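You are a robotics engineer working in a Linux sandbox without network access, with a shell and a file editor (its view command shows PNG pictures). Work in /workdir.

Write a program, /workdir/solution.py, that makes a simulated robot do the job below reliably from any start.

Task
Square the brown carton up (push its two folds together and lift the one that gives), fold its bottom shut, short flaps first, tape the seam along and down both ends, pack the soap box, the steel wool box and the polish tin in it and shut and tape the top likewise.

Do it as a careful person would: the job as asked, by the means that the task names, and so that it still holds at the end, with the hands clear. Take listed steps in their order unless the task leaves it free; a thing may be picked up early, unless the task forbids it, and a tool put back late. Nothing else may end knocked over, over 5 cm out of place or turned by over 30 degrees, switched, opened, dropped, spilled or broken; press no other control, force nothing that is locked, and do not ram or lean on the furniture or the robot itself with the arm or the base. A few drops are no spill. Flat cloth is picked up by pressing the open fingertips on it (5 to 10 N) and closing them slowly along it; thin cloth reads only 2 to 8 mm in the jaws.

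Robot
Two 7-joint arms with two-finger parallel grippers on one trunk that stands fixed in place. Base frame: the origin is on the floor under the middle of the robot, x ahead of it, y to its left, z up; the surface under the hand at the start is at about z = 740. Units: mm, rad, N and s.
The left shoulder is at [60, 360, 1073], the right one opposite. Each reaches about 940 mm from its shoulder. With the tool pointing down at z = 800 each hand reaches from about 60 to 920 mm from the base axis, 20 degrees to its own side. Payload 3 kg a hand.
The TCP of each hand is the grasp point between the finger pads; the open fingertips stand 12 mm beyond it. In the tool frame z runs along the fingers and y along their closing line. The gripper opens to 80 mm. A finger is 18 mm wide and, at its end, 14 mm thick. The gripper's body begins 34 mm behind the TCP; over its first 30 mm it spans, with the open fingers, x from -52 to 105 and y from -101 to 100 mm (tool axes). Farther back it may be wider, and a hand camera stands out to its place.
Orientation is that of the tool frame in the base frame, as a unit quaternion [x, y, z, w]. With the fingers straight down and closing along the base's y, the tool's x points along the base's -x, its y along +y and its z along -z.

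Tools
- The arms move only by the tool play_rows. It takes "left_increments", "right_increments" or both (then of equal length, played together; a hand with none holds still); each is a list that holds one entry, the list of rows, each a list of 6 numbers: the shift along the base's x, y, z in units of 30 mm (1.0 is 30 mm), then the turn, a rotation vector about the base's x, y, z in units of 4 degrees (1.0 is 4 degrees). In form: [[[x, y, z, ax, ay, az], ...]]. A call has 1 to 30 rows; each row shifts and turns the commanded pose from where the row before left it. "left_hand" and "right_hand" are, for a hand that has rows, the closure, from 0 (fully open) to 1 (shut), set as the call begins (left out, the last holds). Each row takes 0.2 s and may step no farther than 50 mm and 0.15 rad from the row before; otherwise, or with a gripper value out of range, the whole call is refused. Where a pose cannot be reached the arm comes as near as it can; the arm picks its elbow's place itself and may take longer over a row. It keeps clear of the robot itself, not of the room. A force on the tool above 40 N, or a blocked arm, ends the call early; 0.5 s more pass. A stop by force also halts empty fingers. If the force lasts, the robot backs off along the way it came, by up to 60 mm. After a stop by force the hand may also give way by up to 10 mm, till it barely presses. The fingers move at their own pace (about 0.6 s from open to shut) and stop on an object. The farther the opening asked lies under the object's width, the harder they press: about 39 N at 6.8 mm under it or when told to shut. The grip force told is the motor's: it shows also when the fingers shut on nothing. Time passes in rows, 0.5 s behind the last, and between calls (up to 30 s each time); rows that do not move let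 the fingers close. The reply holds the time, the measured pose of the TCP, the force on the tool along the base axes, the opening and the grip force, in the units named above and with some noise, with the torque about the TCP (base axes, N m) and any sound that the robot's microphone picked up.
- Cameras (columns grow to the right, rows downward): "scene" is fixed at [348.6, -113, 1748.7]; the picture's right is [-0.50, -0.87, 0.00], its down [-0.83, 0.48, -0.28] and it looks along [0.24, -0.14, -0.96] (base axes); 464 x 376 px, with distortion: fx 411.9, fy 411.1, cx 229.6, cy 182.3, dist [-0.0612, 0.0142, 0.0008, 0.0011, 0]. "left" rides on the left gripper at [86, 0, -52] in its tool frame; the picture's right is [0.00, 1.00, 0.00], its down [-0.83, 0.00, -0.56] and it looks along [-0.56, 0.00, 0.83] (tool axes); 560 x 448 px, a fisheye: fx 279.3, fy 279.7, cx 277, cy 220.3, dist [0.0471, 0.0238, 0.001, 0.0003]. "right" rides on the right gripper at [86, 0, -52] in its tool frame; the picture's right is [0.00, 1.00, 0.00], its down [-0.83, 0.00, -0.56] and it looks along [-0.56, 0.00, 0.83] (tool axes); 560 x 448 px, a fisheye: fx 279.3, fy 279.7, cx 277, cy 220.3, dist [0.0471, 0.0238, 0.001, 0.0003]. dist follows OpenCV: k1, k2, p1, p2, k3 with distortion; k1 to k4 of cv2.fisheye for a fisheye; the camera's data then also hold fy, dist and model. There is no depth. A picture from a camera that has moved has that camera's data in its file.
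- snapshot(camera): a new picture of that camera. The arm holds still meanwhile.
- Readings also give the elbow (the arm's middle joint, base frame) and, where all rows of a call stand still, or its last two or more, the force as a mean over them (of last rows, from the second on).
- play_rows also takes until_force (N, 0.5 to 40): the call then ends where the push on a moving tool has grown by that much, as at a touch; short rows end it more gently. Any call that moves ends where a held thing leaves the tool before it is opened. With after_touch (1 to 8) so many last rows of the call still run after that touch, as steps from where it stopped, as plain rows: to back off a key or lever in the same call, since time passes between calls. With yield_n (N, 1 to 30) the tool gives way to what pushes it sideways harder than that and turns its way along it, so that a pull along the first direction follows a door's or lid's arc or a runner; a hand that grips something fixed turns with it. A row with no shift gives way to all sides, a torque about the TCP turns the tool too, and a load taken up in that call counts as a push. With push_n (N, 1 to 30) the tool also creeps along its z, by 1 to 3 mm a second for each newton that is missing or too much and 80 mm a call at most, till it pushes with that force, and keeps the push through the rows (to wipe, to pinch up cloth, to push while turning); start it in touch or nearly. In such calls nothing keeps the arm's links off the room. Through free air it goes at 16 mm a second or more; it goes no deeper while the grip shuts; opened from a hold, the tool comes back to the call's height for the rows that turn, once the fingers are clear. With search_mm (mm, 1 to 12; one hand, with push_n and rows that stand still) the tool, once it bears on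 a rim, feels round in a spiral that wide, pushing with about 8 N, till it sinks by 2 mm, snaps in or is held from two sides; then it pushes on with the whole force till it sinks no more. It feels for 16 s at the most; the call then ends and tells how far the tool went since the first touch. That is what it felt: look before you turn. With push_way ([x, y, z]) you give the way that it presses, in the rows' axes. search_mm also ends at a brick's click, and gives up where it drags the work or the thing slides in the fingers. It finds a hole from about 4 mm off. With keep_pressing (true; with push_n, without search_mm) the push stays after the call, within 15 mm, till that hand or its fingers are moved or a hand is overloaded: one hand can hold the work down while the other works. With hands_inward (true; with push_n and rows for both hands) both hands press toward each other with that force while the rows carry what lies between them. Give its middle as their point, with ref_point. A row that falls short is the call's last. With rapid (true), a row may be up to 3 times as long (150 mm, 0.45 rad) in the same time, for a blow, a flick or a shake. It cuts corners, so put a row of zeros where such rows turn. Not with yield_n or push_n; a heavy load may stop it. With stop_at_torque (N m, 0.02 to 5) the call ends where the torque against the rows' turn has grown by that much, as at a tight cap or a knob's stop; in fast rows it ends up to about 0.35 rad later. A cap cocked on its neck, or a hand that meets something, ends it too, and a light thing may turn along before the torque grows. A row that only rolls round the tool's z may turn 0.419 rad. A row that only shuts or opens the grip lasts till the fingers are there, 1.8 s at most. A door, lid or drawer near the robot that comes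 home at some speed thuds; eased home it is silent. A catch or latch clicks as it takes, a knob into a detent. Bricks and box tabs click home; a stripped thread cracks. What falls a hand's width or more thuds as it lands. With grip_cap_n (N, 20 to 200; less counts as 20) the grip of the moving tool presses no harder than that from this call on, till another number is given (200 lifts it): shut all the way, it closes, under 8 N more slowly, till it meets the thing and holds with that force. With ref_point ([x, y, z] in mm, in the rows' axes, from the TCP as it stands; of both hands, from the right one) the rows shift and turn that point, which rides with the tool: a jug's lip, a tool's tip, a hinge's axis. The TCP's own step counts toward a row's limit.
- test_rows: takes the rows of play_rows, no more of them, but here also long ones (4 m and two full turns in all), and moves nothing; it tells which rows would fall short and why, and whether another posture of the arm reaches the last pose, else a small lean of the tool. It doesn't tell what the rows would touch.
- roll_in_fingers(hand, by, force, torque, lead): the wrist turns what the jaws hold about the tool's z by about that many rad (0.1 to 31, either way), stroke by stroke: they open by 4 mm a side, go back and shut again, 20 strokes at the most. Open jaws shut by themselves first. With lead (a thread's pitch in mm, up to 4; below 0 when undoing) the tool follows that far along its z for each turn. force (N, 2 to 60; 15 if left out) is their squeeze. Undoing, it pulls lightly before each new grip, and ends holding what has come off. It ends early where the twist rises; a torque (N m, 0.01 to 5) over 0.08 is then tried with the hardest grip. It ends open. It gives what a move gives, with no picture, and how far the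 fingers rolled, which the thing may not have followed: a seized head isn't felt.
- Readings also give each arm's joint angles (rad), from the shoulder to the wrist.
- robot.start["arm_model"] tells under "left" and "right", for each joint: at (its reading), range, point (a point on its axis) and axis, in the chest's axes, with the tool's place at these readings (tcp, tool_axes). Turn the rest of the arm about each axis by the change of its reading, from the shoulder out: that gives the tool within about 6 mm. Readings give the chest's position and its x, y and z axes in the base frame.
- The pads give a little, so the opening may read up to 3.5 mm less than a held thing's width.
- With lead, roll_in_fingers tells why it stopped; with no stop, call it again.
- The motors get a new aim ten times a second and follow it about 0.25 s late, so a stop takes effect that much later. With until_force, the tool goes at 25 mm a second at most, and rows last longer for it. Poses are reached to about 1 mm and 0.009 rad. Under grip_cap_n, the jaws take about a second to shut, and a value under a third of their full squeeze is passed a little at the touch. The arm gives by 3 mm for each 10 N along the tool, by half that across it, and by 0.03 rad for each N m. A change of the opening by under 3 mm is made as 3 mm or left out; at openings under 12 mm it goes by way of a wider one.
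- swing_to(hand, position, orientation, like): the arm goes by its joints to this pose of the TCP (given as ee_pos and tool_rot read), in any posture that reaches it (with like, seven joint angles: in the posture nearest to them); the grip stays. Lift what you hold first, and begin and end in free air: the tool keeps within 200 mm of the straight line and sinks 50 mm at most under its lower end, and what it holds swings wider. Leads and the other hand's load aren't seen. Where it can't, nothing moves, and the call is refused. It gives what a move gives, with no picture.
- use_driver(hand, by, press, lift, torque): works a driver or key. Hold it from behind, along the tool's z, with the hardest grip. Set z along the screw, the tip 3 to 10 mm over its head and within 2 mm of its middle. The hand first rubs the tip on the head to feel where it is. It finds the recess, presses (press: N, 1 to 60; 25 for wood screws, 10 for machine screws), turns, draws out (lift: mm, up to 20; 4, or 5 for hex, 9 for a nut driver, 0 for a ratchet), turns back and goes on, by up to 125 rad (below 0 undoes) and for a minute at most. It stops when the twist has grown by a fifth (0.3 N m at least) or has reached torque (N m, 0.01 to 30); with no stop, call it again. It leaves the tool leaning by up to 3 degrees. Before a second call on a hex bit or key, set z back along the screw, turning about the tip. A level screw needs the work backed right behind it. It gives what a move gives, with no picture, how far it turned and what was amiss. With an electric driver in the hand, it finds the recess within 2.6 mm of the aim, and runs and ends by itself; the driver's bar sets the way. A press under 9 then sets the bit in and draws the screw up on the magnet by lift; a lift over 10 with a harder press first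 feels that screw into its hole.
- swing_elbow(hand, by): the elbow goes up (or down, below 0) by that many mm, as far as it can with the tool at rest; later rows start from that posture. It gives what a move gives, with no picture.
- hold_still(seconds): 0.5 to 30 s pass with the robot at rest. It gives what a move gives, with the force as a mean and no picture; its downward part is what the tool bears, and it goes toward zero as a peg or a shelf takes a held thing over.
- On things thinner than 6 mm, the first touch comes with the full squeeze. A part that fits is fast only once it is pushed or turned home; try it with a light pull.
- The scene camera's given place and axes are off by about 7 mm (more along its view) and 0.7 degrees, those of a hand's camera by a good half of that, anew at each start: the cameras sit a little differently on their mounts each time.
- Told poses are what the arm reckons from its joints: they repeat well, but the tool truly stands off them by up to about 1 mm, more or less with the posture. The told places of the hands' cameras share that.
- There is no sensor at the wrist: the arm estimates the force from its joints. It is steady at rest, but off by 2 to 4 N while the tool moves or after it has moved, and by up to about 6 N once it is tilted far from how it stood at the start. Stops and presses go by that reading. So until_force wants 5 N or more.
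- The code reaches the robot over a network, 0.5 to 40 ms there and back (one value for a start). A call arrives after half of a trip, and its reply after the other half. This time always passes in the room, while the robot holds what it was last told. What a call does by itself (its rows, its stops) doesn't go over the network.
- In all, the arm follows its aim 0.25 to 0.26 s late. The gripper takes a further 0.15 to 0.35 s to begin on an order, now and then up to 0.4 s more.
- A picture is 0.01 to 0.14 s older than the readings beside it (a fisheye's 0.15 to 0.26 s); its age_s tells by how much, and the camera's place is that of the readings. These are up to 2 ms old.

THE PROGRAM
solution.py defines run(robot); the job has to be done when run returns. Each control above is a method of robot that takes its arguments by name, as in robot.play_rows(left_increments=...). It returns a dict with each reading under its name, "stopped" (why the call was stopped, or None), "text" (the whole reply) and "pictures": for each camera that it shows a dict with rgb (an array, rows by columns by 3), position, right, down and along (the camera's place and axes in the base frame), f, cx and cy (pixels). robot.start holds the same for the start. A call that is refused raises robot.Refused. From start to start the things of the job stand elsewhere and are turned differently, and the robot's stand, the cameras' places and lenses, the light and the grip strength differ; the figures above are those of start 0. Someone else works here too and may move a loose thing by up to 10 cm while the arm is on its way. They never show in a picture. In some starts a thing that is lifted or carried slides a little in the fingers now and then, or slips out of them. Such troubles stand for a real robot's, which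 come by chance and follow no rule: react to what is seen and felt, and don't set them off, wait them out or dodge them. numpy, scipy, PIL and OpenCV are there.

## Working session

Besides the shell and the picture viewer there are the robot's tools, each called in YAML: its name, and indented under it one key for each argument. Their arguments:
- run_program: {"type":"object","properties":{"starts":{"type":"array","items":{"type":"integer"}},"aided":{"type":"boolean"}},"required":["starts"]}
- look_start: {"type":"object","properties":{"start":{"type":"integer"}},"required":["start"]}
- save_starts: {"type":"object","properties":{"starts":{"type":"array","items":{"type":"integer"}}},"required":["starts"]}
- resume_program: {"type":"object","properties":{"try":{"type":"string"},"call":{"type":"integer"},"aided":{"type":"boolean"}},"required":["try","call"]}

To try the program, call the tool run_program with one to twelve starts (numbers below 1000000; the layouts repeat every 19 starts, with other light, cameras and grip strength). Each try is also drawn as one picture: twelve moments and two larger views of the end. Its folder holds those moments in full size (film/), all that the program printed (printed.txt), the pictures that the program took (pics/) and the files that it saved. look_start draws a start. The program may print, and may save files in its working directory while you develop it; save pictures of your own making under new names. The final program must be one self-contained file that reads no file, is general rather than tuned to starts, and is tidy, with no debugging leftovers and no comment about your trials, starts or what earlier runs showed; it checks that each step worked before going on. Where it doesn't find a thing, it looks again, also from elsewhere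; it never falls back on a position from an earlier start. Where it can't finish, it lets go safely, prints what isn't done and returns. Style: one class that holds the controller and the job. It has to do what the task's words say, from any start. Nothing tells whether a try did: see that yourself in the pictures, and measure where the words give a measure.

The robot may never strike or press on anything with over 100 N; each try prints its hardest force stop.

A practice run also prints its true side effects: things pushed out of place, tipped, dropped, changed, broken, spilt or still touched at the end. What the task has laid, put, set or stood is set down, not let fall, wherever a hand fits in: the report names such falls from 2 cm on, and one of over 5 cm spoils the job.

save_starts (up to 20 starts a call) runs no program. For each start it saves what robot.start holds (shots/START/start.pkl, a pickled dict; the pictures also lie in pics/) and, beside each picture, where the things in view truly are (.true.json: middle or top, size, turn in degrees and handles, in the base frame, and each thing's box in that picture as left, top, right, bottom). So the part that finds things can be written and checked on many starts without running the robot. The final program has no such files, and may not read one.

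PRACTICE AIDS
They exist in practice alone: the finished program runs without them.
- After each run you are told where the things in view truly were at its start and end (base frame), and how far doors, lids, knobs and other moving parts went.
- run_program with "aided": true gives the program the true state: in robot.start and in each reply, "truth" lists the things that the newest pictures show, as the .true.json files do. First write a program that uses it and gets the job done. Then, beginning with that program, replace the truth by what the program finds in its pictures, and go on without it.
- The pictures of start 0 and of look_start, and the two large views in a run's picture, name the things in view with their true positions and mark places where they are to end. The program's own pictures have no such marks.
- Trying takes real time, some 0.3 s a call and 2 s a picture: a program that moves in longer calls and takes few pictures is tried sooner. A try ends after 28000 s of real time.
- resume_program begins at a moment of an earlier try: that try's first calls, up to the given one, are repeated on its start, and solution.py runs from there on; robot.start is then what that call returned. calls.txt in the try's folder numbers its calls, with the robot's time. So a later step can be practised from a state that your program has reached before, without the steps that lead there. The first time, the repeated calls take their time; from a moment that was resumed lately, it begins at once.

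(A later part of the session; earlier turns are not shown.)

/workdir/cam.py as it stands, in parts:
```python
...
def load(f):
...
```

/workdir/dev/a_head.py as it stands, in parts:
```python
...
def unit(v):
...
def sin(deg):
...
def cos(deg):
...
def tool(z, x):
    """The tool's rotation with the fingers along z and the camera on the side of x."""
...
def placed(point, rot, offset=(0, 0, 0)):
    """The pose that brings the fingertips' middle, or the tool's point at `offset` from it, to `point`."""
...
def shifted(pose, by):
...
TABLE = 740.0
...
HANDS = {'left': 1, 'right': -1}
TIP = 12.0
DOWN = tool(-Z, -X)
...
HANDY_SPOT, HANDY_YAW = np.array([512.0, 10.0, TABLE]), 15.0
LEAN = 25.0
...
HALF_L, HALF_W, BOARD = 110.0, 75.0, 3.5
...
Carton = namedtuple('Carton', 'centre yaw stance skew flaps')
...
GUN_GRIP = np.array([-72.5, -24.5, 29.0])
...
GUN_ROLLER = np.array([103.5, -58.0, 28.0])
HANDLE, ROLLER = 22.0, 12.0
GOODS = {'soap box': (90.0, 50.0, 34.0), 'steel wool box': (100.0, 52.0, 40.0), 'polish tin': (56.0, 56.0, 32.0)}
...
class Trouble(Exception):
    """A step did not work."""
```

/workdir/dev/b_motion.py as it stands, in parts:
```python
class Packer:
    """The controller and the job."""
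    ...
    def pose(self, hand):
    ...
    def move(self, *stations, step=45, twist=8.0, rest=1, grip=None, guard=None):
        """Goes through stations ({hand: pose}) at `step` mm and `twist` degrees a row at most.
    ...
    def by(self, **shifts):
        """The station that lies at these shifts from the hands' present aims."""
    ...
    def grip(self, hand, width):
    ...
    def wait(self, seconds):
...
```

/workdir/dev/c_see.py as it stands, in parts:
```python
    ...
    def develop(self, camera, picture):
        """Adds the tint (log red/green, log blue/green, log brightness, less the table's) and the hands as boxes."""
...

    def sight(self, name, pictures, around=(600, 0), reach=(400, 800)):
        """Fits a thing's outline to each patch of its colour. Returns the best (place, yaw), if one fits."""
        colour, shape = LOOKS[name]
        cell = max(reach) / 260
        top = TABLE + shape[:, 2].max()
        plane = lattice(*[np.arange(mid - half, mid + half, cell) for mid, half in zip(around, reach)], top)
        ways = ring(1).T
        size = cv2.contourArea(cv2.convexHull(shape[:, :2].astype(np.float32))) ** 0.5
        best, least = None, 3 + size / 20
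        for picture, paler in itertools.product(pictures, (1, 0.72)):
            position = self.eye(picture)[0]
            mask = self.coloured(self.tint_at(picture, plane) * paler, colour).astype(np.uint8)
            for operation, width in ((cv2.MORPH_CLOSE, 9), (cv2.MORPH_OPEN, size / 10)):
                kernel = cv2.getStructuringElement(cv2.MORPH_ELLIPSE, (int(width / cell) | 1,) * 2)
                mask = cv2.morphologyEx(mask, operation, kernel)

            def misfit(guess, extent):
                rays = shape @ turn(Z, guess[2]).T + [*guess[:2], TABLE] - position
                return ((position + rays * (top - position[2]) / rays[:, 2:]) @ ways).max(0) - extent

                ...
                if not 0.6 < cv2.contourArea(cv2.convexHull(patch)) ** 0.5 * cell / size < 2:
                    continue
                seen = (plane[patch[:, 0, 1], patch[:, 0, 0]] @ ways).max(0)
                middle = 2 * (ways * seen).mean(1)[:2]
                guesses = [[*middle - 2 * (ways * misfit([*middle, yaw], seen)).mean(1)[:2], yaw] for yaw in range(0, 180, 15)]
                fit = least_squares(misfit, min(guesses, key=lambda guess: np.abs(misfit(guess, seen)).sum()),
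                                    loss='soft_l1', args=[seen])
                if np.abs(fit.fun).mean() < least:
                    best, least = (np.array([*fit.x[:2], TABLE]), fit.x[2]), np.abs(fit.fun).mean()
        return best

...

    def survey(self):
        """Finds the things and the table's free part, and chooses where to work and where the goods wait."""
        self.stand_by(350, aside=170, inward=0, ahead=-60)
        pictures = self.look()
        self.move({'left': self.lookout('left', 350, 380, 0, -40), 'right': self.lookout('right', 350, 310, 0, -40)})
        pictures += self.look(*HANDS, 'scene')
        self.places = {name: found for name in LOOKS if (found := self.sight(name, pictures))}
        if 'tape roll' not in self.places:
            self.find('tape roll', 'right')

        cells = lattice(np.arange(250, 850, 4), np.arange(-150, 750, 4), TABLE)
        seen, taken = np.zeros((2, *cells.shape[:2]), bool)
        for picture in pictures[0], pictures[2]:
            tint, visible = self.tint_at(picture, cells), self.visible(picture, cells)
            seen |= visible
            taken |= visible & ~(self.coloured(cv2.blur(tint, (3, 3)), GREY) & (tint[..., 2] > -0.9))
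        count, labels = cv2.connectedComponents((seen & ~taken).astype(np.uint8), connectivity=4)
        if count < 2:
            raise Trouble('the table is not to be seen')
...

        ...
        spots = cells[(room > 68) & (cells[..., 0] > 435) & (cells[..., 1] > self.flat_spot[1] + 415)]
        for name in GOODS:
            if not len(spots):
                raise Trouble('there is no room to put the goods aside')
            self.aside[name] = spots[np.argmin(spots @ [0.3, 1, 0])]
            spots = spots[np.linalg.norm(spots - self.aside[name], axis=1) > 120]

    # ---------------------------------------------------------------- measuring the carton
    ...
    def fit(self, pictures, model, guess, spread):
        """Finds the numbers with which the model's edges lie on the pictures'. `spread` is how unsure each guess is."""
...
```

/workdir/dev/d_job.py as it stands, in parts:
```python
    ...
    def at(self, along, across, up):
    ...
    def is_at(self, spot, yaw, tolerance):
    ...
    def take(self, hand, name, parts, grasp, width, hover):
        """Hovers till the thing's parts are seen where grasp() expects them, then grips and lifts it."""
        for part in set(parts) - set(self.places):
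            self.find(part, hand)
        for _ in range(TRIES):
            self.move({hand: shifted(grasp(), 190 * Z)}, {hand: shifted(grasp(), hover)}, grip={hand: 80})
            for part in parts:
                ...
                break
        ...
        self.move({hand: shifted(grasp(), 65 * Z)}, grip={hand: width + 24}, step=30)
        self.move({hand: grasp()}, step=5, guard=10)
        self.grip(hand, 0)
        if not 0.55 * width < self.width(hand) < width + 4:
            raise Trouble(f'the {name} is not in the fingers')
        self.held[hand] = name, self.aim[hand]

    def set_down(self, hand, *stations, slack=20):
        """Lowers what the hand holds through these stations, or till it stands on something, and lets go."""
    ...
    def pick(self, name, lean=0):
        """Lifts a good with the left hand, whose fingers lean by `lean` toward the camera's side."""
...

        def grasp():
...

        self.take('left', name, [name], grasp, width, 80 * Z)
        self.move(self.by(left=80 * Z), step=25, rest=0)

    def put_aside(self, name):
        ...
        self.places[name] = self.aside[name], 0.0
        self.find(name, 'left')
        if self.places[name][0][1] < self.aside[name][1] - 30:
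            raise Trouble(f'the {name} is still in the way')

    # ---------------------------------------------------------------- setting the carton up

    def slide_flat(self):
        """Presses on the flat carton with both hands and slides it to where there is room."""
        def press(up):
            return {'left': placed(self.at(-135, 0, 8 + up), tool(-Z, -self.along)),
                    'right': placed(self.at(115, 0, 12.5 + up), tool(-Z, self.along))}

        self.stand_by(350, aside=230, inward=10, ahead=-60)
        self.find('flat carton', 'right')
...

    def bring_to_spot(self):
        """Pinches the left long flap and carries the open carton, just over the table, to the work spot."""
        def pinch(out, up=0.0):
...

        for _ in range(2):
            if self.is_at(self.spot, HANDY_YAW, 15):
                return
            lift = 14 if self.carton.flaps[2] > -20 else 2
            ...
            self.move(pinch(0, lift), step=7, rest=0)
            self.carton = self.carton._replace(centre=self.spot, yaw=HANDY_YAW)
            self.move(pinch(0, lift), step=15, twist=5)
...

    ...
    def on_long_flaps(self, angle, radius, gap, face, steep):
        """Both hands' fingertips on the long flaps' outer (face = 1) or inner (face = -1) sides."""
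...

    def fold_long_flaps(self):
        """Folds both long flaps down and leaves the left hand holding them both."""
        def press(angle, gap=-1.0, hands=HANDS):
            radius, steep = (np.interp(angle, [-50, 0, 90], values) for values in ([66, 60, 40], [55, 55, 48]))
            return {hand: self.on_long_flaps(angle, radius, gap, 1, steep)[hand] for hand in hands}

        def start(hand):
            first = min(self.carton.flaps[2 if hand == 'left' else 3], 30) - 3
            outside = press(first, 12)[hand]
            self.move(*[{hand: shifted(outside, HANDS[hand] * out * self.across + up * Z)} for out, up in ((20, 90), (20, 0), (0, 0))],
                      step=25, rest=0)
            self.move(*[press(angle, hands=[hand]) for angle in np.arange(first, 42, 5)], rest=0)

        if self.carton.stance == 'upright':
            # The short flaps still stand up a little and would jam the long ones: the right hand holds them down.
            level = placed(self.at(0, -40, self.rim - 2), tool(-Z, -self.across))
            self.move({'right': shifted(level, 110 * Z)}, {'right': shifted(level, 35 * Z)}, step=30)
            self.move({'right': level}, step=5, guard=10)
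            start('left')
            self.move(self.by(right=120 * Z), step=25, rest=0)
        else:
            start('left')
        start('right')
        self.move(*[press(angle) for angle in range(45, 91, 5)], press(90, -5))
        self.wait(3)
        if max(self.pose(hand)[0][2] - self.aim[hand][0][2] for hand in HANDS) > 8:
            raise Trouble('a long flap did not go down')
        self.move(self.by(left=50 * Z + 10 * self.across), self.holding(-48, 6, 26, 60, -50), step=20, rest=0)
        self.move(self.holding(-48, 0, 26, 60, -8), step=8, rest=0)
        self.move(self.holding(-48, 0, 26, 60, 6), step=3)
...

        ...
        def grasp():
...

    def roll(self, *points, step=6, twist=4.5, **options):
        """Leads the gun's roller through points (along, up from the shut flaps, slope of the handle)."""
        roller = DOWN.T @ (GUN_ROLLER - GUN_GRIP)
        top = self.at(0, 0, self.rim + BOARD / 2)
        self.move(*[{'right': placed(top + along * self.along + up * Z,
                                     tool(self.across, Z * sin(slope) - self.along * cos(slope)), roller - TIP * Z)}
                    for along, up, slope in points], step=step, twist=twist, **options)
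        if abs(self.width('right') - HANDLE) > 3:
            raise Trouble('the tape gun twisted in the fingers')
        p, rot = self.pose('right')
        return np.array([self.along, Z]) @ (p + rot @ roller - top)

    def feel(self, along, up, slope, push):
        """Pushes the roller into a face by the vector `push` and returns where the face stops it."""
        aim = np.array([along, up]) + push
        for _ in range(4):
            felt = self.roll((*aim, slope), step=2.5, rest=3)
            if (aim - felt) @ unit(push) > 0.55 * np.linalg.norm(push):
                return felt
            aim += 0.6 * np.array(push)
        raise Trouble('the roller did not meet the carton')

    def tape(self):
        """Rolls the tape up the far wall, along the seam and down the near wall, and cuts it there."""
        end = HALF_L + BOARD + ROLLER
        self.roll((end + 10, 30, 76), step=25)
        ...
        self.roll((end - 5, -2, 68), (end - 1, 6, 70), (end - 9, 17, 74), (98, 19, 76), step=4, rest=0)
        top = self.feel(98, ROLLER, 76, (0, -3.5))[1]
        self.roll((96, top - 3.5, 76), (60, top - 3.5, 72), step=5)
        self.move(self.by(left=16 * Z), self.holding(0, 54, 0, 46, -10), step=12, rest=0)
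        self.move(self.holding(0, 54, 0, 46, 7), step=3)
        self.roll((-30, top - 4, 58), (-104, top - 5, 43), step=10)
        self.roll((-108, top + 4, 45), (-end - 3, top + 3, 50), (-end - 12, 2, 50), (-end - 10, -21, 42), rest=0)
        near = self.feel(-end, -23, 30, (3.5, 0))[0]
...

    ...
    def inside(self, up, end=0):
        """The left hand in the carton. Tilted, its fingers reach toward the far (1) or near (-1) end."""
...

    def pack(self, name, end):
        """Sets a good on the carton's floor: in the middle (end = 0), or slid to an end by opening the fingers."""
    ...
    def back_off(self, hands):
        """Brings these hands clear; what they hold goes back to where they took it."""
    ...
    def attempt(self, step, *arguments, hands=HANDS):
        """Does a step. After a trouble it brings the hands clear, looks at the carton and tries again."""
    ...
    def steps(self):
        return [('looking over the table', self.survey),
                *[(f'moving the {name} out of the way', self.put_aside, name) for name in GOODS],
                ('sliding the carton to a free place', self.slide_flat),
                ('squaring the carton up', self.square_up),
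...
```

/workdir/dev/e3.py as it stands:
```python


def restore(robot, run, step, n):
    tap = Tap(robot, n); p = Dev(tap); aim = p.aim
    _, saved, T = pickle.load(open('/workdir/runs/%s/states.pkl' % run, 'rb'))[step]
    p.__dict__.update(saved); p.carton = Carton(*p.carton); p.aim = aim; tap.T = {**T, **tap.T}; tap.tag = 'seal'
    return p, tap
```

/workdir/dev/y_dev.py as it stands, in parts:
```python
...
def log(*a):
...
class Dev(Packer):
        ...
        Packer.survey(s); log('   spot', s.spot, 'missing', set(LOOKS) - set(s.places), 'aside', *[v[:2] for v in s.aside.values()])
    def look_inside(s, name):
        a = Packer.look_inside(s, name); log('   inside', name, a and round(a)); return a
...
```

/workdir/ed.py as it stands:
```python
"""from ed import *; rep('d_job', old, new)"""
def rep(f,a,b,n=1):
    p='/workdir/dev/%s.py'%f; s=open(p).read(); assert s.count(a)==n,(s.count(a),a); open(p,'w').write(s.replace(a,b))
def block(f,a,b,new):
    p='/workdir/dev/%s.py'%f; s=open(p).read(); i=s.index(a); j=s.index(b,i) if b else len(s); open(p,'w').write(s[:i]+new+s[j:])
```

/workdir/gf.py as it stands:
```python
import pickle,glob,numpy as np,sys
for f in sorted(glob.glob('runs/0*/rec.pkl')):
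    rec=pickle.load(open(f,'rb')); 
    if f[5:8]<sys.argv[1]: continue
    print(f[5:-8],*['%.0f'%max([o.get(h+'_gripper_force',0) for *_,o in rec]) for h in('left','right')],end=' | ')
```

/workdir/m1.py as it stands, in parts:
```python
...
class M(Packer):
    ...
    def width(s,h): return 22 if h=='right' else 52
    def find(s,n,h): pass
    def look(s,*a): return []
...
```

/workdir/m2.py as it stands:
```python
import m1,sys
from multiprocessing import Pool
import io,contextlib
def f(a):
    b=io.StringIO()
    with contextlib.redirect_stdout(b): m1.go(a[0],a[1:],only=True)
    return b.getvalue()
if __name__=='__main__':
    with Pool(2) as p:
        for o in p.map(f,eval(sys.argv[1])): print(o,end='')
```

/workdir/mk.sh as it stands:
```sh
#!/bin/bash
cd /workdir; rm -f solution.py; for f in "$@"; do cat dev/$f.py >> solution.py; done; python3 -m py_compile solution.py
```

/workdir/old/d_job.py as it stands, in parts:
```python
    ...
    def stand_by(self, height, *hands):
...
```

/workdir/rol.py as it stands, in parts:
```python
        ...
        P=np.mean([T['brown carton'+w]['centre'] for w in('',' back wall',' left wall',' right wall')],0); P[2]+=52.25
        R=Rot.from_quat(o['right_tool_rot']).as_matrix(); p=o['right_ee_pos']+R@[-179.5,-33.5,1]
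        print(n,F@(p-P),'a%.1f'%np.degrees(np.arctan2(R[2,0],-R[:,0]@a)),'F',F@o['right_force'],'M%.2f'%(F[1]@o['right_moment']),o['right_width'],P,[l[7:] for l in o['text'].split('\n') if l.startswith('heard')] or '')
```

```bash
cd /workdir; ./ll 042 "TROUBLE|FAILED|DONE|contrast|leant|step 1[45]" 130; python3 ev.py 042; python3 gf.py 042
```

```text
## 1
TROUBLE stopped in row 7 (left hand): the held thing left the tool; the commanded pose is now the measured one
TROUBLE the soap box is not seen from close by
TROUBLE the soap box is not seen from close by
FAILED the soap box is not seen from close by
## 30
TROUBLE a long flap did not go down
 contrast 12 11 12 60 62 68 69 2
TROUBLE the tape has a gap
 contrast 11 12 13 60 62 68 69 70 72 39 36 38 59 61 64 70 64 64
TROUBLE stopped in row 12 (left hand): the force on the tool changed by as much as was asked; the commanded pose now lies on the r
== step 14 fold_short_flaps [] after call 397 t=740
== step 15 seal [] after call 408 t=770
 contrast 12 15 16 66 66 70 72 71 74 37 34 39 63 63 56 68 68 64
== step 99 DONE t=909
## 37
TROUBLE stopped in row 6 (left hand): the force on the tool passed its limit at 43 N (the readings are from after the stop); the c
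TROUBLE a long flap did not go down
 contrast 22 20 19 59 68 76 70 67 74 32 26 27 60 54 64 66 65 67
TROUBLE a pose was out of reach
TROUBLE a pose was out of reach
TROUBLE a pose was out of reach
FAILED a pose was out of reach
## 5
TROUBLE stopped in row 4 (left hand): the held thing left the tool; the commanded pose is now the measured one
TROUBLE stopped in row 15 (right hand): the force on the tool passed its limit at 40 N (the readings are from after the stop); the
TROUBLE a long flap did not go down
TROUBLE a long flap did not go down
FAILED a long flap did not go down
042_start1 ['SLIP@16 t20 put_aside stopped in row 7 (left hand) z853']
042_start30 ['MOVE@301 t581 pack soap box by [-33. -38.], tcp [-7.  0. 77.]', 'MOVE@360 t683 pack steel wool box by [18.  5.], tcp [-41.  -8.  13.]', 'MOVE@361 t685 pack steel wool box by [19.  7.], tcp [-58. -12.  14.]']
042_start37 []
042_start5 ['SLIP@40 t60 put_aside stopped in row 4 (left hand) z852']
042_start1 26 0 | 042_start30 29 29 | 042_start37 20 20 | 042_start5 25 0 | 
```

```bash
cd /workdir && ./lg 042 1 1 1 | cut -c1-140 | head -40; ls runs/042_start1/snap* | tr '\n' ' ' | sed 's/runs.042_start1.snap_//g'; python3 - <<'E'
import pickle
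for n,tag,name,k,o in pickle.load(open('runs/042_start1/rec.pkl','rb')):
    for t in o.get('truth') or []:
        if t['name']=='soap box' and 13<n<21: print(n,name,o.get('left_ee_pos'),o.get('left_width'),t['centre'],t['tilt'],t['foot_top_z'])
E
./lg 042 30 15 15 | head -24
```

```text
== step 1 put_aside ['soap box'] after call 9 t=6
@10 L1,-1,2 w80 R1,1,1 w80 [638,-104,742] y-111 t0 B0,0,0,0 W2
 found soap box [640.5 124.7] 115 err [-1.5 -4.3] 0.7
 note: stopped in row 7 (left hand): the held thing left the tool; the commanded pose is now the measured one
TROUBLE stopped in row 7 (left hand): the held thing left the tool; the commanded pose is now the measured one
 found soap box [582.3 268.1] 131 err [11.3 -1.9] -8.5
 found soap box [565.9 262.8] 143 err [-5.1 -7.2] 3.4
 found soap box [581.2 268.9] 131 err [10.2 -1.1] -9.2
TROUBLE the soap box is not seen from close by
 found soap box [581.3 268.8] 131 err [10.3 -1.2] -9.4
 found soap box [566. 262.7] 144 err [-5. -7.3] 4.3
 found soap box [581.3 268.9] 131 err [10.3 -1.1] -9.3
TROUBLE the soap box is not seen from close by
FAILED the soap box is not seen from close by
004_left.pkl 005_right.pkl 007_left.pkl 008_right.pkl 009_scene.pkl 011_left.pkl 017_scene.pkl 031_left.pkl 033_left.pkl 034_scene.pkl 036_left.pkl 038_left.pkl 040_left.pkl 041_scene.pkl 042_scene.pkl 050_left.pkl 052_left.pkl 053_scene.pkl 055_left.pkl 057_left.pkl 059_left.pkl 060_scene.pkl 061_scene.pkl 14 play_rows [640.7, 125.5, 772.0] 49.9 [640.0, 127.0, 757.0] 0 [740.0, 774.0]
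15 play_rows [640.2, 125.4, 852.0] 49.9 [639.0, 127.0, 837.0] 0 [820.0, 855.0]
16 play_rows [542.3, 322.0, 853.2] 32.0 [571.0, 270.0, 776.0] 28 [740.0, 812.0]
17 snapshot None None [571.0, 270.0, 776.0] 28 [740.0, 812.0]
18 play_rows [542.4, 322.1, 853.0] 0.0 [571.0, 270.0, 776.0] 28 [740.0, 812.0]
19 play_rows [542.2, 322.5, 887.7] 0.0 [571.0, 270.0, 776.0] 28 [740.0, 812.0]
20 play_rows [542.1, 322.1, 1070.5] 0.0 [571.0, 270.0, 776.0] 28 [740.0, 812.0]
== step 15 seal [] after call 408 t=770
@409 L-3,-1,-2 w80 R0,2,0 w80 [549,81,792] y17 t90 B90,90,89,89 T-40,-40,78,78 W89
@410 T-40,-40,90,89
@412 L0,0,7 w80 [551,77,792] T-40,39,90,89
@413 T-40,39,86,84
@414 [552,77,792]
@415 R0,0,6 w80 T40,39,86,86
@416 L1,-9,10 w80 R-3,5,11 w80 T90,90,90,90
@418 L0,0,1 w80 T90,50,90,90
@419 T90,80,90,90
@420 L-3,-4,17 w80 T90,90,90,90
@421 R0,2,0 w80
 found tape roll [757.3 -367.1] 15 err [-1.3 1.6] 0
 found gun handle [642.3 -417.9] 12 err [2.5 0.6] 0.2
 handle 43776 changed 0.103 end row 371
@429 R0,3,-5 w22
 handle 46288 changed 0.082 end row 392
 note: heard: rip
 note: heard: rip, rip
@439 R-1,1,4 w22
 note: heard: rip
 note: heard: rip, rip
@441 L-3,-5,1 w80
@442 L-6,-2,19 w80
```

```bash
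cd /workdir && ls runs/038_start3 | grep -v snap; python3 ev.py 0 | grep SLIP | sed -E 's/, .MOVE[^]]*\][^]]*\].//g; s/stopped in //g; s/\(left hand\)//g' | cut -c1-150; python3 - <<'E'
import pickle,glob
for f,ns in (('038_start3',(220,240)),('042_start1',(16,)),('042_start5',(40,))):
  for n,tag,name,k,o in pickle.load(open('runs/%s/rec.pkl'%f,'rb')):
    if n in ns: print(f,n,o['left_width'],[l for l in o['text'].split('\n') if not l.startswith(('left','right','chest','t:','head'))])
E
```

```text
calls.txt
film
film.png
log.txt
pics
printed.txt
rec.pkl
solution.py
states.pkl
020_start7 ['SLIP@21 t42 put_aside row 4  z836']
035_start3 ['SLIP@15 t18 put_aside row 4  z848']
035_start7 ['SLIP@18 t25 put_aside row 16 (left hand z827']
038_start3 ['SLIP@220 t438 pack row 9  z991', 'SLIP@240 t466 pack row 5  z999']
038_start30 ['SLIP@15 t18 put_aside row 4  z852']
042_start1 ['SLIP@16 t20 put_aside row 7  z853']
042_start5 ['SLIP@40 t60 put_aside row 4  z852']
038_start3 220 0.0 ['heard: thud', 'stopped in row 9 (left hand): the held thing left the tool; the commanded pose is now the measured one']
038_start3 240 0.0 ['heard: thud', 'stopped in row 5 (left hand): the held thing left the tool; the commanded pose is now the measured one']
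042_start1 16 32.0 ['stopped in row 7 (left hand): the held thing left the tool; the commanded pose is now the measured one']
042_start5 40 0.0 ['stopped in row 4 (left hand): the held thing left the tool; the commanded pose is now the measured one']
```

```bash
cd /workdir && cat > sl.py <<'E'
import pickle,glob,numpy as np,sys
from scipy.spatial.transform import Rotation as Rot
np.set_printoptions(precision=0,suppress=True,linewidth=200)
N=0
for f in sorted(glob.glob('runs/%s*/rec.pkl'%(sys.argv[1] if len(sys.argv)>1 else '0[2-9]'))):
    rec=pickle.load(open(f,'rb')); H={}; out=[]
    for n,tag,name,k,o in rec:
        if 'left_ee_pos' not in o: continue
        for t in o.get('truth') or []:
            if t['name'] in('soap box','steel wool box','polish tin','red tape gun'):
                h='right' if 'gun' in t['name'] else 'left'
                R=Rot.from_quat(o[h+'_tool_rot']).as_matrix(); r=R.T@(np.array(t['centre'])-o[h+'_ee_pos'])
                if o[h+'_gripper_force']>10 and o[h+'_width']>15 and np.linalg.norm(r)<55:
                    if t['name'] not in H: H[t['name']]=(r,o['t']); N+=1
                    d=r-H[t['name']][0]
                    if np.linalg.norm(d)>3.5: out.append('%s@%d +%.1fs %s tilt%s'%(t['name'][:5],n,o['t']-H[t['name']][1],d,t['tilt'])); H[t['name']]=(r,H[t['name']][1])
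                elif t['name'] in H:
                    if 'left the tool' in str(o['stopped']): out.append('LOST %s@%d +%.1fs w%.0f tilt%s'%(t['name'][:5],n,o['t']-H[t['name']][1],o[h+'_width'],t['tilt']))
                    del H[t['name']]
    if out: print(f[5:-8],out)
print(N,'holds')
E
python3 sl.py
```

```text
020_start7 ['LOST polis@21 +1.3s w0 tilt0']
024_start9 ['red t@108 +37.0s [ 9.  7. -0.] tilt92', 'red t@109 +38.5s [ -9. -11.   2.] tilt91', 'red t@118 +54.1s [ 0.  4. -0.] tilt2']
025_start9 ['red t@112 +43.0s [ 8.  7. -2.] tilt90', 'red t@114 +46.0s [ -9. -11.   1.] tilt89']
027_start9 ['red t@129 +19.4s [ 4.  2. -1.] tilt90']
029_start9 ['red t@116 +40.4s [-1. -5. -0.] tilt89', 'red t@121 +50.9s [ 0.  5. -0.] tilt1']
031_start0 ['red t@261 +25.8s [0. 5. 0.] tilt90', 'red t@265 +39.0s [-2. -4.  0.] tilt90']
031_start11 ['red t@262 +27.9s [ 0.  5. -0.] tilt90']
031_start7 ['soap @10 +5.4s [0. 1. 7.] tilt0']
034_start7 ['soap @18 +5.2s [0. 1. 4.] tilt1']
035_start3 ['LOST soap @15 +1.3s w0 tilt0']
035_start7 ['LOST soap @18 +5.2s w0 tilt0']
037_start37 ['red t@139 +4.0s [ 3.  1. 13.] tilt19', 'red t@148 +23.1s [ -4.   0. -11.] tilt0', 'red t@162 +4.2s [ 2.  0. 13.] tilt19', 'red t@171 +23.9s [ -3.   0. -12.] tilt0']
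038_start3 ['polis@40 +3.7s [-0. -0.  4.] tilt0', 'LOST soap @220 +3.6s w0 tilt0', 'LOST soap @240 +2.9s w0 tilt0']
038_start30 ['LOST soap @15 +1.4s w40 tilt0']
039_start37 ['red t@173 +8.1s [-2. -4.  0.] tilt90']
040_start37 ['red t@258 +132.1s [-3. -3. -0.] tilt90']
041_start37 ['red t@191 +45.8s [-1.  3.  1.] tilt90', 'red t@195 +51.3s [-2. -3. -0.] tilt90']
042_start1 ['LOST soap @16 +3.3s w32 tilt28']
042_start5 ['LOST polis@40 +2.6s w0 tilt6']
174 holds
```

```bash
cd /workdir && python3 rol.py 042 30 | cut -c1-62,83- | awk '$2!~/^\[ *[0-9]/ || 1' | grep -v " -[345][0-9][0-9]\." | grep -vE "a(69|70)\." | head -42; echo; python3 rol.py 042 37 | cut -c1-62,83- | sed -n '6,20p'
```

```text
158 [96.3  6.3 68.8] a76.0 F [-0.9  0.7 -4. ] M0.20 22.0 [598.
160 [137.6   5.8  29.4] a75.9 F [-2.5  1.  -3. ] M0.09 22.0 [5
161 [131.9   6.5 -46.9] a76.0 F [-0.1  2.  -3.2] M0.16 22.0 [5
162 [125.8   6.3 -46.8] a74.6 F [ 3.9  2.2 -4.9] M-0.51 22.0 ['rip']
163 [124.3   5.4 -45.7] a75.5 F [ 2.9  2.  -3.2] M-0.73 22.0 [
164 [122.9   5.9 -10.4] a66.7 F [ 3.8 -1.1 -2.6] M-0.53 22.1 ['rip, rip']
165 [101.    7.3  18.4] a75.7 F [ 1.4 -0.3 -6.1] M0.20 22.0 [5
166 [100.6   7.7   8.9] a75.8 F [-2.1  1.1 -2.8] M0.20 22.0 [5
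167 [61.1  7.3  8.5] a72.2 F [-0.5  0.5 -1.1] M0.10 22.0 [598.
168 [61.4  6.9  8.6] a72.1 F [-0.7  2.3 -2.1] M-0.00 22.0 [598ap, rip']
169 [61.3  7.1  8.6] a72.1 F [-0.2  2.  -3.1] M-0.03 22.0 [598
170 [-99.    8.    9.5] a42.3 F [-0.7  0.5  2.3] M-0.24 22.0 ['rip, rip, rip, rip, rip']
171 [-132.6    7.2  -21.2] a42.3 F [-0.8  0.9 -2.1] M0.17 22.0 
172 [-122.3    7.7  -23.6] a31.0 F [-3.3  1.6 -2.6] M0.71 22.0 ['rip']
173 [-121.6    7.1  -47.4] a31.0 F [-5.6 -0.  -0.2] M0.57 22.0 ['rip']
174 [-122.1    7.6  -47.7] a51.1 F [-3.4  1.7 -4.7] M0.67 22.1 ['snap']
175 [-148.2    8.   -39.5] a50.2 F [ 0.2  0.2 -3.4] M0.21 22.1 
224 [94.8  2.6 69.1] a76.0 F [-3.   0.1 -2.9] M0.10 22.0 [600.
226 [135.5   3.6  29.2] a76.0 F [-0.1  1.1 -1.4] M0.24 22.0 [6
227 [131.3   3.6 -46.8] a75.9 F [-0.5  0.1 -1.6] M0.16 22.0 [6
228 [125.2   2.9 -46.3] a74.4 F [ 8.2 -0.5 -2.6] M-0.58 22.0 ['rip']
229 [122.7   2.7 -46.5] a75.3 F [ 4.7  0.7 -1.8] M-0.70 22.1 [
230 [121.5   3.3 -10.1] a66.7 F [ 3.5  0.9 -4.1] M-0.51 22.3 ['rip, rip']
231 [98.3  3.9 19.2] a75.9 F [-2.9  2.1 -2.7] M0.13 22.0 [599.
232 [99.   4.1 10.5] a75.7 F [0.2 1.5 5. ] M0.11 22.0 [599.8 -
233 [59.7  2.6 10.6] a72.0 F [-0.9  3.2  2.1] M-0.21 22.0 [599p, rip']
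234 [59.5  2.5 10.6] a72.1 F [-1.8  1.9  4.1] M-0.16 22.0 [599
235 [59.3  3.  10.6] a72.1 F [-1.4  2.1  3.1] M-0.19 22.0 [599
236 [-101.8    2.2   10.5] a42.6 F [-1.3  0.9  2.8] M-0.33 22.] ['rip, rip, rip, rip, rip']
237 [-135.3    1.9  -20.9] a42.4 F [-0.1  1.2 -2.2] M0.37 22.0 
238 [-124.3    1.5  -23.5] a30.8 F [-2.8  0.5 -1.5] M0.55 22.0 ['rip']
239 [-124.6    1.   -47.6] a31.0 F [-5.4 -0.3  0.1] M0.72 22.0 ['rip']
240 [-125.1    1.1  -46.7] a50.6 F [-4.5  0.9 -3.7] M0.64 22.1 ['snap']
241 [-150.6    0.6  -38.9] a49.8 F [-0.4  1.3 -3.1] M0.20 22.1 
431 [97.3  2.9 68.2] a75.9 F [-2.1  0.9 -4.3] M0.12 22.0 [575.
433 [138.4   4.4  28.3] a75.9 F [-0.2  0.6 -3. ] M0.13 22.0 [5
434 [132.8   4.5 -48.1] a76.0 F [-1.   1.3 -2.1] M0.07 22.0 [5
435 [125.9   4.3 -47.5] a74.8 F [ 4.   2.7 -0.8] M-0.30 22.0 [
436 [125.3   4.4 -46.6] a75.5 F [ 4.1  1.7 -3.1] M-0.51 22.0 ['rip']
437 [124.1   4.2 -11.3] a66.7 F [ 4.3  1.5 -3.1] M-0.52 22.1 ['rip, rip']
438 [101.3   3.5  17.6] a75.8 F [-0.4  0.7 -2.9] M0.24 22.0 [5
439 [101.4   3.8   9.3] a75.8 F [-0.8  1.   3.9] M0.16 22.0 [5rip']

179 [133.1   2.8 -47.7] a76.0 F [ 0.1  4.4 -3.8] M0.14 22.1 [5
180 [125.1   2.9 -46.6] a74.8 F [ 5.   3.7 -4.2] M-0.53 22.1 [
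181 [121.4   3.  -46.8] a76.1 F [ 5.3  3.3 -4.2] M-0.58 22.1 ['rip']
182 [121.1   3.  -11.6] a67.2 F [ 5.1  2.2 -6.2] M-0.68 22.4 ['rip']
183 [98.8  3.8 19.4] a76.1 F [ 2.9  2.7 -5.6] M0.03 22.1 [533.
184 [99.   4.2  8.6] a76.0 F [ 2.2  2.2 -1.1] M0.03 22.1 [533.
185 [61.9  2.7  8.7] a71.8 F [ 1.5  2.8 -2.5] M0.00 22.1 [533., rip']
186 [60.4  1.9  8.7] a72.2 F [-0.2  3.2 -1. ] M0.06 22.1 [533.
187 [60.3  2.   8.7] a72.2 F [ 0.   2.9 -1. ] M-0.00 22.1 [534
188 [-100.3    0.4    8.6] a42.4 F [1.8 2.4 0.8] M-0.49 22.1 ['rip, rip, rip, rip, rip']
189 [-133.8   -0.   -20.7] a42.3 F [ 0.8  3.4 -4.8] M0.19 22.1 
190 [-121.8    1.3  -22.8] a30.8 F [-3.7  1.7 -3.7] M0.66 22.4 ['rip']
191 [-119.4    1.3  -46. ] a30.6 F [-3.8  2.1 -2. ] M0.47 22.6 ['rip']
192 [-119.1    1.7  -46.3] a50.2 F [-3.3  2.8 -5.4] M0.51 22.9 ['snap']
193 [-148.     1.1  -38.3] a50.0 F [ 1.1  3.7 -4.6] M0.15 22.9 
```

```bash
cd /workdir
sed -i 's/-179.5,-33.5,1/-176,-33.5,1/' rol.py
python3 - <<'E'
from ed import *
block('d_job','    def fold_long_flaps','        self.wait(3)\n','''    def fold_long_flaps(self):
        """Folds both long flaps down and leaves the left hand holding them both."""
        def press(angles, gap=-1.0):
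            return {hand: self.on_long_flaps(angle, np.interp(angle, [-50, 0, 90], [66, 60, 40]), gap, 1,
                                             np.interp(angle, [0, 90], [55, 48]))[hand] for hand, angle in angles.items()}

        def fold(angles, goal):
            return [press({hand: angle + (goal - angle) * part for hand, angle in angles.items()}) for part in np.linspace(0, 1, 17)]

        def reach_and_fold(hands, goal):
            angles = {hand: min(angle, 60) - 3 for hand, angle in zip(HANDS, self.carton.flaps[2:]) if hand in hands}
            self.move(*[{hand: shifted(pose, HANDS[hand] * out * self.across + up * Z) for hand, pose in press(angles, 12).items()}
                        for out, up in ((20, 90), (20, 0), (0, 0))], step=25, rest=0)
            self.move(*fold(angles, goal), rest=0)

        self.bring_to_spot()
        if self.carton.stance == 'upright' and min(self.carton.flaps[2:]) < 20:
            # The short flaps still stand up a little and would jam the long ones: the right hand holds them down.
            level = placed(self.at(0, -40, self.rim - 2), tool(-Z, -self.across))
            self.move({'right': shifted(level, 110 * Z)}, {'right': shifted(level, 35 * Z)}, step=30)
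            self.move({'right': level}, step=5, guard=10)
            reach_and_fold(['left'], 40)
            self.move(self.by(right=120 * Z), step=25, rest=0)
            reach_and_fold(['right'], 40)
            self.move(*fold(dict.fromkeys(HANDS, 40), 90), rest=0)
        else:
            reach_and_fold(HANDS, 90)
        self.move(press(dict.fromkeys(HANDS, 90), -5))
''')
block('d_job','    def roll(self','    def tape(self','''    def roll(self, *points, step=6, twist=4.5, **options):
        """Leads the gun's roller through points (along, up from the shut flaps, slope of the handle).

        Returns by how much (along, up) it ends off its aim.
        """
        roller = DOWN.T @ (GUN_ROLLER - GUN_GRIP)
        self.move(*[{'right': placed(self.at(along, 0, self.rim + BOARD / 2 + up),
                                     tool(self.across, Z * sin(slope) - self.along * cos(slope)), roller - TIP * Z)}
                    for along, up, slope in points], step=step, twist=twist, **options)
        if abs(self.width('right') - HANDLE) > 3:
            raise Trouble('the tape gun twisted in the fingers')
        reached, aimed = (p + rot @ roller for p, rot in (self.pose('right'), self.aim['right']))
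        return np.array([self.along, Z]) @ (reached - aimed)

    def feel(self, along, up, slope, push):
        """Pushes the roller into a face by the vector `push` and returns the point at which it just touches."""
        aim, free = np.array([along, up]) + push, self.roll()
        for _ in range(5):
            given = self.roll((*aim, slope), step=2.5, rest=3) - free
            if -given @ unit(push) > 0.5 * np.linalg.norm(push):
                return aim + given
            aim += 0.5 * np.array(push)
        raise Trouble('the roller did not meet the carton')

''')
rep('d_job','''        top = self.feel(98, ROLLER, 76, (0, -3.5))[1]
        self.roll((96, top - 3.5, 76), (60, top - 3.5, 72), step=5)''','''        top = self.feel(98, ROLLER - 1, 76, (0, -3.0))[1]
        self.roll((97, top - 2.5, 76), (60, top - 2.7, 72), step=5)''')
rep('d_job','''        self.roll((-30, top - 4, 58), (-104, top - 5, 43), step=10)
        self.roll((-108, top + 4, 45), (-end - 3, top + 3, 50),''','''        self.roll((-30, top - 3.3, 58), (-104, top - 4.7, 43), step=10)
        self.roll((-108, top + 5, 45), (-end - 3, top + 5, 50),''')

# goods that fell
rep('c_see','around=(600, 0), reach=(400, 800)):','around=(600, 0, TABLE), reach=(400, 800)):')
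rep('c_see','top = TABLE + shape[:, 2].max()','top = around[2] + shape[:, 2].max()')
rep('c_see','[*guess[:2], TABLE] - position','[*guess[:2], around[2]] - position')
rep('c_see','(np.array([*fit.x[:2], TABLE]), fit.x[2])','(np.array([*fit.x[:2], around[2]]), fit.x[2])')
rep('c_see','''    def survey(self):''','''    def find_fallen(self, name):
        """Finds a good that fell. It may rest on something: it lies at the height at which two views agree."""
        self.find(name, 'left')
        place, pictures = self.places[name][0], []
        for side in (-70, 70):
            self.move({'left': (place + [-10, side, 240], DOWN)})
            pictures += self.look('left')
        pairs = [[self.sight(name, [picture], place + rise * Z, (200, 200)) for picture in pictures] for rise in range(0, 45, 7)]
        self.places[name] = min(filter(all, pairs), key=lambda pair: np.linalg.norm(pair[0][0] - pair[1][0]),
                                default=[self.places[name]])[0]

    def survey(self):''')
rep('c_see','''        if 'tape roll' not in self.places:
            self.find('tape roll', 'right')
''','''        for name in ('tape roll', 'gun handle', *GOODS):
            if name not in self.places:
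                self.find(name, 'left' if name in GOODS else 'right')
''')
rep('c_see','''        for name in GOODS:
            if not len(spots):
                raise Trouble('there is no room to put the goods aside')
            self.aside[name] = spots[np.argmin(spots @ [0.3, 1, 0])]
            spots = spots[np.linalg.norm(spots - self.aside[name], axis=1) > 120]
''','''        chosen = []
        for _ in GOODS:
            if not len(spots):
                raise Trouble('there is no room to put the goods aside')
            chosen.append(spots[np.argmin(spots @ [0.3, 1, 0])])
            spots = spots[np.linalg.norm(spots - chosen[-1], axis=1) > 120]
        self.aside = min((dict(zip(GOODS, order)) for order in itertools.permutations(chosen)),
                         key=lambda aside: sum(np.square(aside[name] - self.places[name][0]).sum() for name in GOODS))
''')
rep('d_job','''        for part in set(parts) - set(self.places):
            self.find(part, hand)
''','')
rep('d_job','''        self.take('left', name, [name], grasp, width, 80 * Z)
''','''        if name not in self.places:
            self.find_fallen(name)
        self.take('left', name, [name], grasp, width, 80 * Z)
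        del self.places[name]
''')
rep('d_job','''        self.find(name, 'left')
        if self.places[name][0][1] < self.aside[name][1] - 30:
            raise Trouble(f'the {name} is still in the way')
''','''        self.find(name, 'left')

    def in_the_way(self):
        """The goods that are not yet aside, the leftmost first, so that none is carried over another."""
        side = {name: self.places[name][0][1] if name in self.places else 0 for name in GOODS}
        return sorted((name for name in GOODS if side[name] < self.aside[name][1] - 30), key=side.get, reverse=True)

    def clear_table(self):
        for name in self.in_the_way():
            self.attempt(self.put_aside, name)
        if self.in_the_way():
            raise Trouble('a good is still in the way')
''')
rep('d_job','''                *[(f'moving the {name} out of the way', self.put_aside, name) for name in GOODS],
''','''                ('moving the goods out of the way', self.clear_table),
''')
rep('d_job','''    def bring_to_spot(self):
        """Pinches the left long flap and carries the open carton, just over the table, to the work spot."""''','''    def bring_to_spot(self, offset=0):
        """Pinches the left long flap and carries the open carton, just over the table, to the work spot."""''')
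rep('d_job','''            if self.is_at(self.spot, HANDY_YAW, 15):
                return''','''            if self.is_at(self.spot + offset, HANDY_YAW, 15) or self.carton.flaps[2] > 60:
                return''')
rep('d_job','self.carton._replace(centre=self.spot, yaw=HANDY_YAW)','self.carton._replace(centre=self.spot + offset, yaw=HANDY_YAW)')
block('d_job','    def pack(self','        if end:\n','''    def fetch(self, name):
        """Brings a good over the carton's middle. For one that fell right beside it, the carton makes room."""
        if name not in self.places:
            self.find_fallen(name)
        if HALF_W < (self.places[name][0] - self.carton.centre) @ self.across < 235:
            self.bring_to_spot(-110 * Y)
            self.put_aside(name)
            self.stand_by(self.rim + 193)
            self.bring_to_spot()
        self.pick(name, LEAN)
        self.move(self.by(left=150 * Z), self.inside(225), self.inside(130))

    def pack(self, name, end):
        """Sets a good on the carton's floor: in the middle (end = 0), or slid to an end by opening the fingers."""
        def on_floor(toward, up=0):
            return self.inside(height - 12 + up + np.interp(toward, [-1, 0, 1], [7, 0, 4.5]), toward)

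        height = GOODS[name][2]
        self.bring_to_spot()
        along = self.look_inside(name)
        if along is None:
            self.fetch(name)
        elif along * end < 12 * abs(end):
            toward = np.interp(along, [-24, 0, 15], [-1, 0, 1])
            self.move(self.inside(130))
            self.move(on_floor(toward, 25), on_floor(toward), step=5, guard=15)
            self.clasp('left', name, GOODS[name][1])
        if 'left' in self.held:
            self.move(on_floor(end, 20), step=5, guard=15)
            self.set_down('left', on_floor(end), slack=18 if end else 9)
''')
rep('d_job','''        self.move({hand: grasp()}, step=5, guard=10)
        self.grip(hand, 0)
''','''        self.move({hand: grasp()}, step=5, guard=10)
        self.clasp(hand, name, width)

    def clasp(self, hand, name, width):
        self.grip(hand, 0)
''')
rep('y_dev','''    def look_inside(s, name):''','''    def feel(s, *a):
        r = Packer.feel(s, *a); log('   felt', r - a[:2]); return r
    def find_fallen(s, name):
        Packer.find_fallen(s, name); log('   fallen', name, *s.places[name], s.robot.T.get(name, {}).get('centre'), s.robot.T.get(name, {}).get('tilt'))
    def look_inside(s, name):''')
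E
grep -n "def set_down" -A9 dev/d_job.py
```

```text
42:    def set_down(self, hand, *stations, slack=20):
43-        """Lowers what the hand holds through these stations, or till it stands on something, and lets go."""
44-        with suppress(Trouble):
45-            self.move(*stations, step=5, guard=12)
46-        self.grip(hand, self.width(hand) + slack)
47-        del self.held[hand]
48-        self.move(self.by(**{hand: 40 * Z}), step=14, rest=0)
49-
50-    def way_up(self, hand):
51-        """The stations by which the held thing is lifted. The gun is nose-heavy, so it is tipped on its nose first."""
```

```bash
cd /workdir; sed -i 's/p.carton = Carton(\*p.carton); p.aim/p.carton = p.carton and Carton(*p.carton); p.aim/' dev/e3.py; cat > dev/e4.py <<'E'


def run(robot):
    p, tap = restore(robot, '042_start1', 1, 16)
    try:
        log(robot.start['stopped'])
        del p.places['soap box']
        p.back_off(HANDS)
        p.attempt(p.put_aside, 'soap box')
        p.attempt(p.clear_table)
    except Exception as e: log('FAILED', traceback.format_exc())
    pickle.dump(tap.rec, open('rec.pkl', 'wb'))
E
./mk.sh $(cat parts) y_dev e3 e4
```

```text
(no output)
```

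resume_program:
  try: "042_start1"
  call: 16
  aided: true

```text
start 1: the program ran to its end; ended at 105 s after 55 calls; force stops 0; side effects: none; picture: runs/043_start1/film.png
truly, at the start (base frame, mm): brown carton middle [638.0, -104.0, 742.0], turned -111.0 degrees; soap box middle [642.0, 129.0, 757.0], turned 114.0 degrees; brown carton inside top [596.0, -88.0, 818.0], turned -111.0 degrees; steel wool box middle [500.0, 129.0, 760.0], turned -99.0 degrees; polish tin middle [532.0, 297.0, 756.0], turned -150.0 degrees; brown carton back wall middle [585.0, -244.0, 751.0], turned to 178.0 degrees (shut 90.0, open 0.0); brown carton back top flap middle [668.0, -276.0, 751.0], turned to 0.0 degrees (shut 90.0, open 0.0); brown carton back bottom flap middle [502.0, -212.0, 751.0], turned to 0.0 degrees (shut 90.0, open 0.0); brown carton left wall middle [650.0, -71.0, 748.0], turned to 2.0 degrees (shut 90.0, open 0.0); brown carton front top flap middle [721.0, -135.0, 742.0], turned to 0.0 degrees (shut 90.0, open 0.0); brown carton front bottom flap middle [555.0, -72.0, 742.0], turned to 0.0 degrees (shut 90.0, open 0.0); brown carton left top flap middle [730.0, -101.0, 748.0], turned to 0.0 degrees (shut 90.0, open 0.0); brown carton left bottom flap middle [571.0, -41.0, 748.0], turned to 0.0 degrees (shut 90.0, open 0.0); red tape gun middle [674.0, -436.0, 769.0], turned 10.0 degrees; carton leaflet middle [959.0, -167.0, 873.0], turned -88.0 degrees; orange cloth middle [863.0, 330.0, 766.0], its own corners [[937.0, 293.0, 743.0], [854.0, 377.0, 743.0], [766.0, 385.0, 743.0], [862.0, 206.0, 743.0]], 28% lying open
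truly, at the end (base frame, mm): brown carton middle [638.0, -104.0, 742.0], turned -111.0 degrees; soap box middle [501.0, 393.0, 757.0], turned -179.0 degrees; brown carton inside top [596.0, -88.0, 818.0], turned -111.0 degrees; steel wool box middle [627.0, 361.0, 760.0], turned 0.0 degrees; polish tin middle [590.0, 477.0, 756.0], turned -106.0 degrees; orange cloth middle [863.0, 330.0, 766.0], its own corners [[937.0, 293.0, 743.0], [854.0, 377.0, 743.0], [766.0, 385.0, 743.0], [862.0, 206.0, 743.0]], 28% lying open; brown carton back bottom flap middle [502.0, -212.0, 751.0], turned to 0.0 degrees (shut 90.0, open 0.0); brown carton back wall middle [585.0, -244.0, 751.0], turned to 178.0 degrees (shut 90.0, open 0.0); brown carton back top flap middle [668.0, -276.0, 751.0], turned to 0.0 degrees (shut 90.0, open 0.0); red tape gun middle [674.0, -436.0, 769.0], turned 10.0 degrees; brown carton left bottom flap middle [571.0, -41.0, 748.0], turned to 0.0 degrees (shut 90.0, open 0.0); brown carton front bottom flap middle [555.0, -72.0, 742.0], turned to 0.0 degrees (shut 90.0, open 0.0)
truly, parts that move: brown carton back wall turns from 90 (shut) to 0 (open) degrees: 178 at the start, 178 to 178 on the way, 178 at the end; brown carton back top flap turns from 90 (shut) to 0 (open) degrees: 0 at the start, 0 to 0 on the way, 0 at the end; brown carton back bottom flap turns from 90 (shut) to 0 (open) degrees: 0 at the start, 0 to 0 on the way, 0 at the end; brown carton left wall turns from 90 (shut) to 0 (open) degrees: 2 at the start, 2 to 2 on the way, 2 at the end; brown carton front top flap turns from 90 (shut) to 0 (open) degrees: 0 at the start, 0 to 0 on the way, 0 at the end; brown carton front bottom flap turns from 90 (shut) to 0 (open) degrees: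 0 at the start, 0 to 0 on the way, 0 at the end; brown carton left top flap turns from 90 (shut) to 0 (open) degrees: 0 at the start, 0 to 0 on the way, 0 at the end; brown carton left bottom flap turns from 90 (shut) to 0 (open) degrees: 0 at the start, 0 to 0 on the way, 0 at the end
```

```bash
cd /workdir && ./ll 043 "stopped|None|found|fallen|TROUBLE|FAILED|Error"
```

```text
## 1
stopped in row 7 (left hand): the held thing left the tool; the commanded pose is now the measured one
TROUBLE None
 found soap box [581.3 268.9] 131 err [10.3 -1.1] -9.3
 fallen soap box [579.9 271.3 740. ] 125.71715669984354 [571.0, 270.0, 776.0] 28
 found soap box [580.2 268.7] 132 err [9.2 -1.3] -8.0
 found soap box [567.4 263.8] 143 err [-3.6 -6.2] 3.3
 found soap box [503.8 388.9] 0 err [2.8 -4.1] -0.9
 found polish tin [524.5 294.7] 135 err [0.5 -5.3] -0.0
 found polish tin [594.8 473.4] 120 err [4.8 -3.6] 0.0
 found steel wool box [495.7 127.1] 80 err [-4.3 -1.9] -0.6
 found steel wool box [629.8 357. ] 0 err [2.8 -4. ] 0.2
```

```bash
cd /workdir && cat > off.py <<'E'
"""offline helper: from off import *; p=at('043_start1'); pic=p.pic(n)"""
import pickle,glob,numpy as np,types
np.set_printoptions(precision=1,suppress=True,linewidth=200)
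exec(''.join(open(f'/workdir/dev/{f}.py').read() for f in open('/workdir/parts').read().split()))
class Off(Packer):
    def __init__(s,run,step=None):
        s.runname=run; s.rec=pickle.load(open(f'runs/{run}/rec.pkl','rb'))
        first=[o for *_,o in s.rec if 'left_ee_pos' in o][0]
        Packer.__init__(s,types.SimpleNamespace(start=first))
        if step is not None:
            s.__dict__.update(pickle.load(open(f'runs/{run}/states.pkl','rb'))[step][1]); s.carton=s.carton and Carton(*s.carton)
    def pic(s,n):
        s.T={}
        for k,_,_,_,o in s.rec:
            if k<=n: s.readings.update(o); s.T.update({t['name']:t for t in o.get('truth') or []})
        o=pickle.load(open(glob.glob(f'runs/{s.runname}/snap_{n:03d}_*')[0],'rb')); (c,p),=o['pictures'].items()
        return s.develop(c,p)
E
ls runs/043_start1/snap* | sed 's/.*snap_//' | tr '\n' ' '; python3 - <<'E'
from off import *
p=Off('043_start1'); ns=[n for n,_,name,k,o in p.rec if name=='snapshot' and k['camera']=='left'][1:3]
P=[p.pic(n) for n in ns]; print(ns,[q['position'] for q in P])
for r in range(0,45,7): print(r,[p.sight('soap box',[q],np.array([581,269,740.+r]),(200,200)) for q in P])
cv2.imwrite('v/a.png',np.hstack([q['rgb'][:300,100:460,::-1] for q in P]))
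E
```

```text
017_scene.pkl 025_left.pkl 026_scene.pkl 028_left.pkl 030_left.pkl 032_left.pkl 034_left.pkl 035_scene.pkl 037_left.pkl 047_left.pkl 049_left.pkl 059_left.pkl 061_left.pkl 071_left.pkl [28, 30] [array([ 484.4,  198.8, 1031.8]), array([ 484.3,  338.8, 1031.9])]
0 [(array([580.9, 271.7, 740. ]), np.float64(130.66426526377762)), (array([575.4, 266.4, 740. ]), np.float64(139.03202166611752))]
7 [(array([579.6, 269.6, 747. ]), np.float64(131.81369244077132)), (array([572. , 269.3, 747. ]), np.float64(138.07034898374368))]
14 [(array([578.2, 267.3, 754. ]), np.float64(132.63290191430735)), (array([568.8, 272.3, 754. ]), np.float64(137.7857367767647))]
21 [(array([575.3, 265.7, 761. ]), np.float64(132.26863971767446)), None]
28 [(array([569.8, 261.6, 768. ]), np.float64(123.36043438167574)), None]
35 [(array([566.7, 259.3, 775. ]), np.float64(121.84726438504468)), None]
42 [None, None]
```

View /workdir/v/a.png

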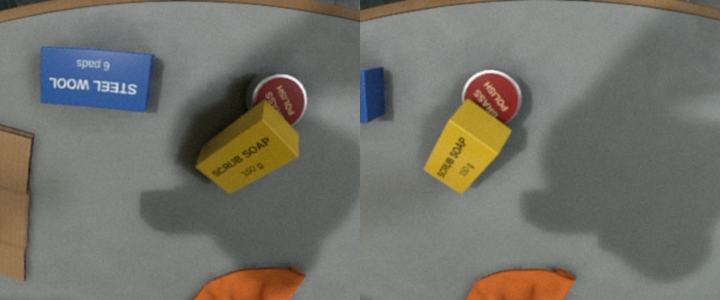

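```bash
cd /workdir && python3 - <<'E'
from ed import *
rep('c_see','best, least = None, 3 + size / 20','best, least = None, 3 + size / 20 + np.ptp(shape[:, 2]) / 10')
E
./rs - 0 99; python3 m2.py "[(18,0,0)]"
```

```text
== 18 [498.  10. 740.] (0, 0) t 727 calls 307
! 1 clear_table    t   6 L 0.12 j4 R 0.59 j4 err 0/0 arms  124 bar/bar     ymin -503 elbow z  59 lbar   dq 0.73l obs  13 cloth/lbar
! 5 fold_short_f   t 176 L 0.64 j4 R 0.42 j4 err 0/0 arms   55 bar/bar     ymin -533 elbow z 159 lbar   dq 0.15l obs   3 leaf/lbar
! 6 seal           t 229 L 0.37 j4 R 0.09 j4 err 0/0 arms   28 block/roll  ymin -659 bar   z  -3 rroll  dq 0.60l obs  46 leaf/rroll
```

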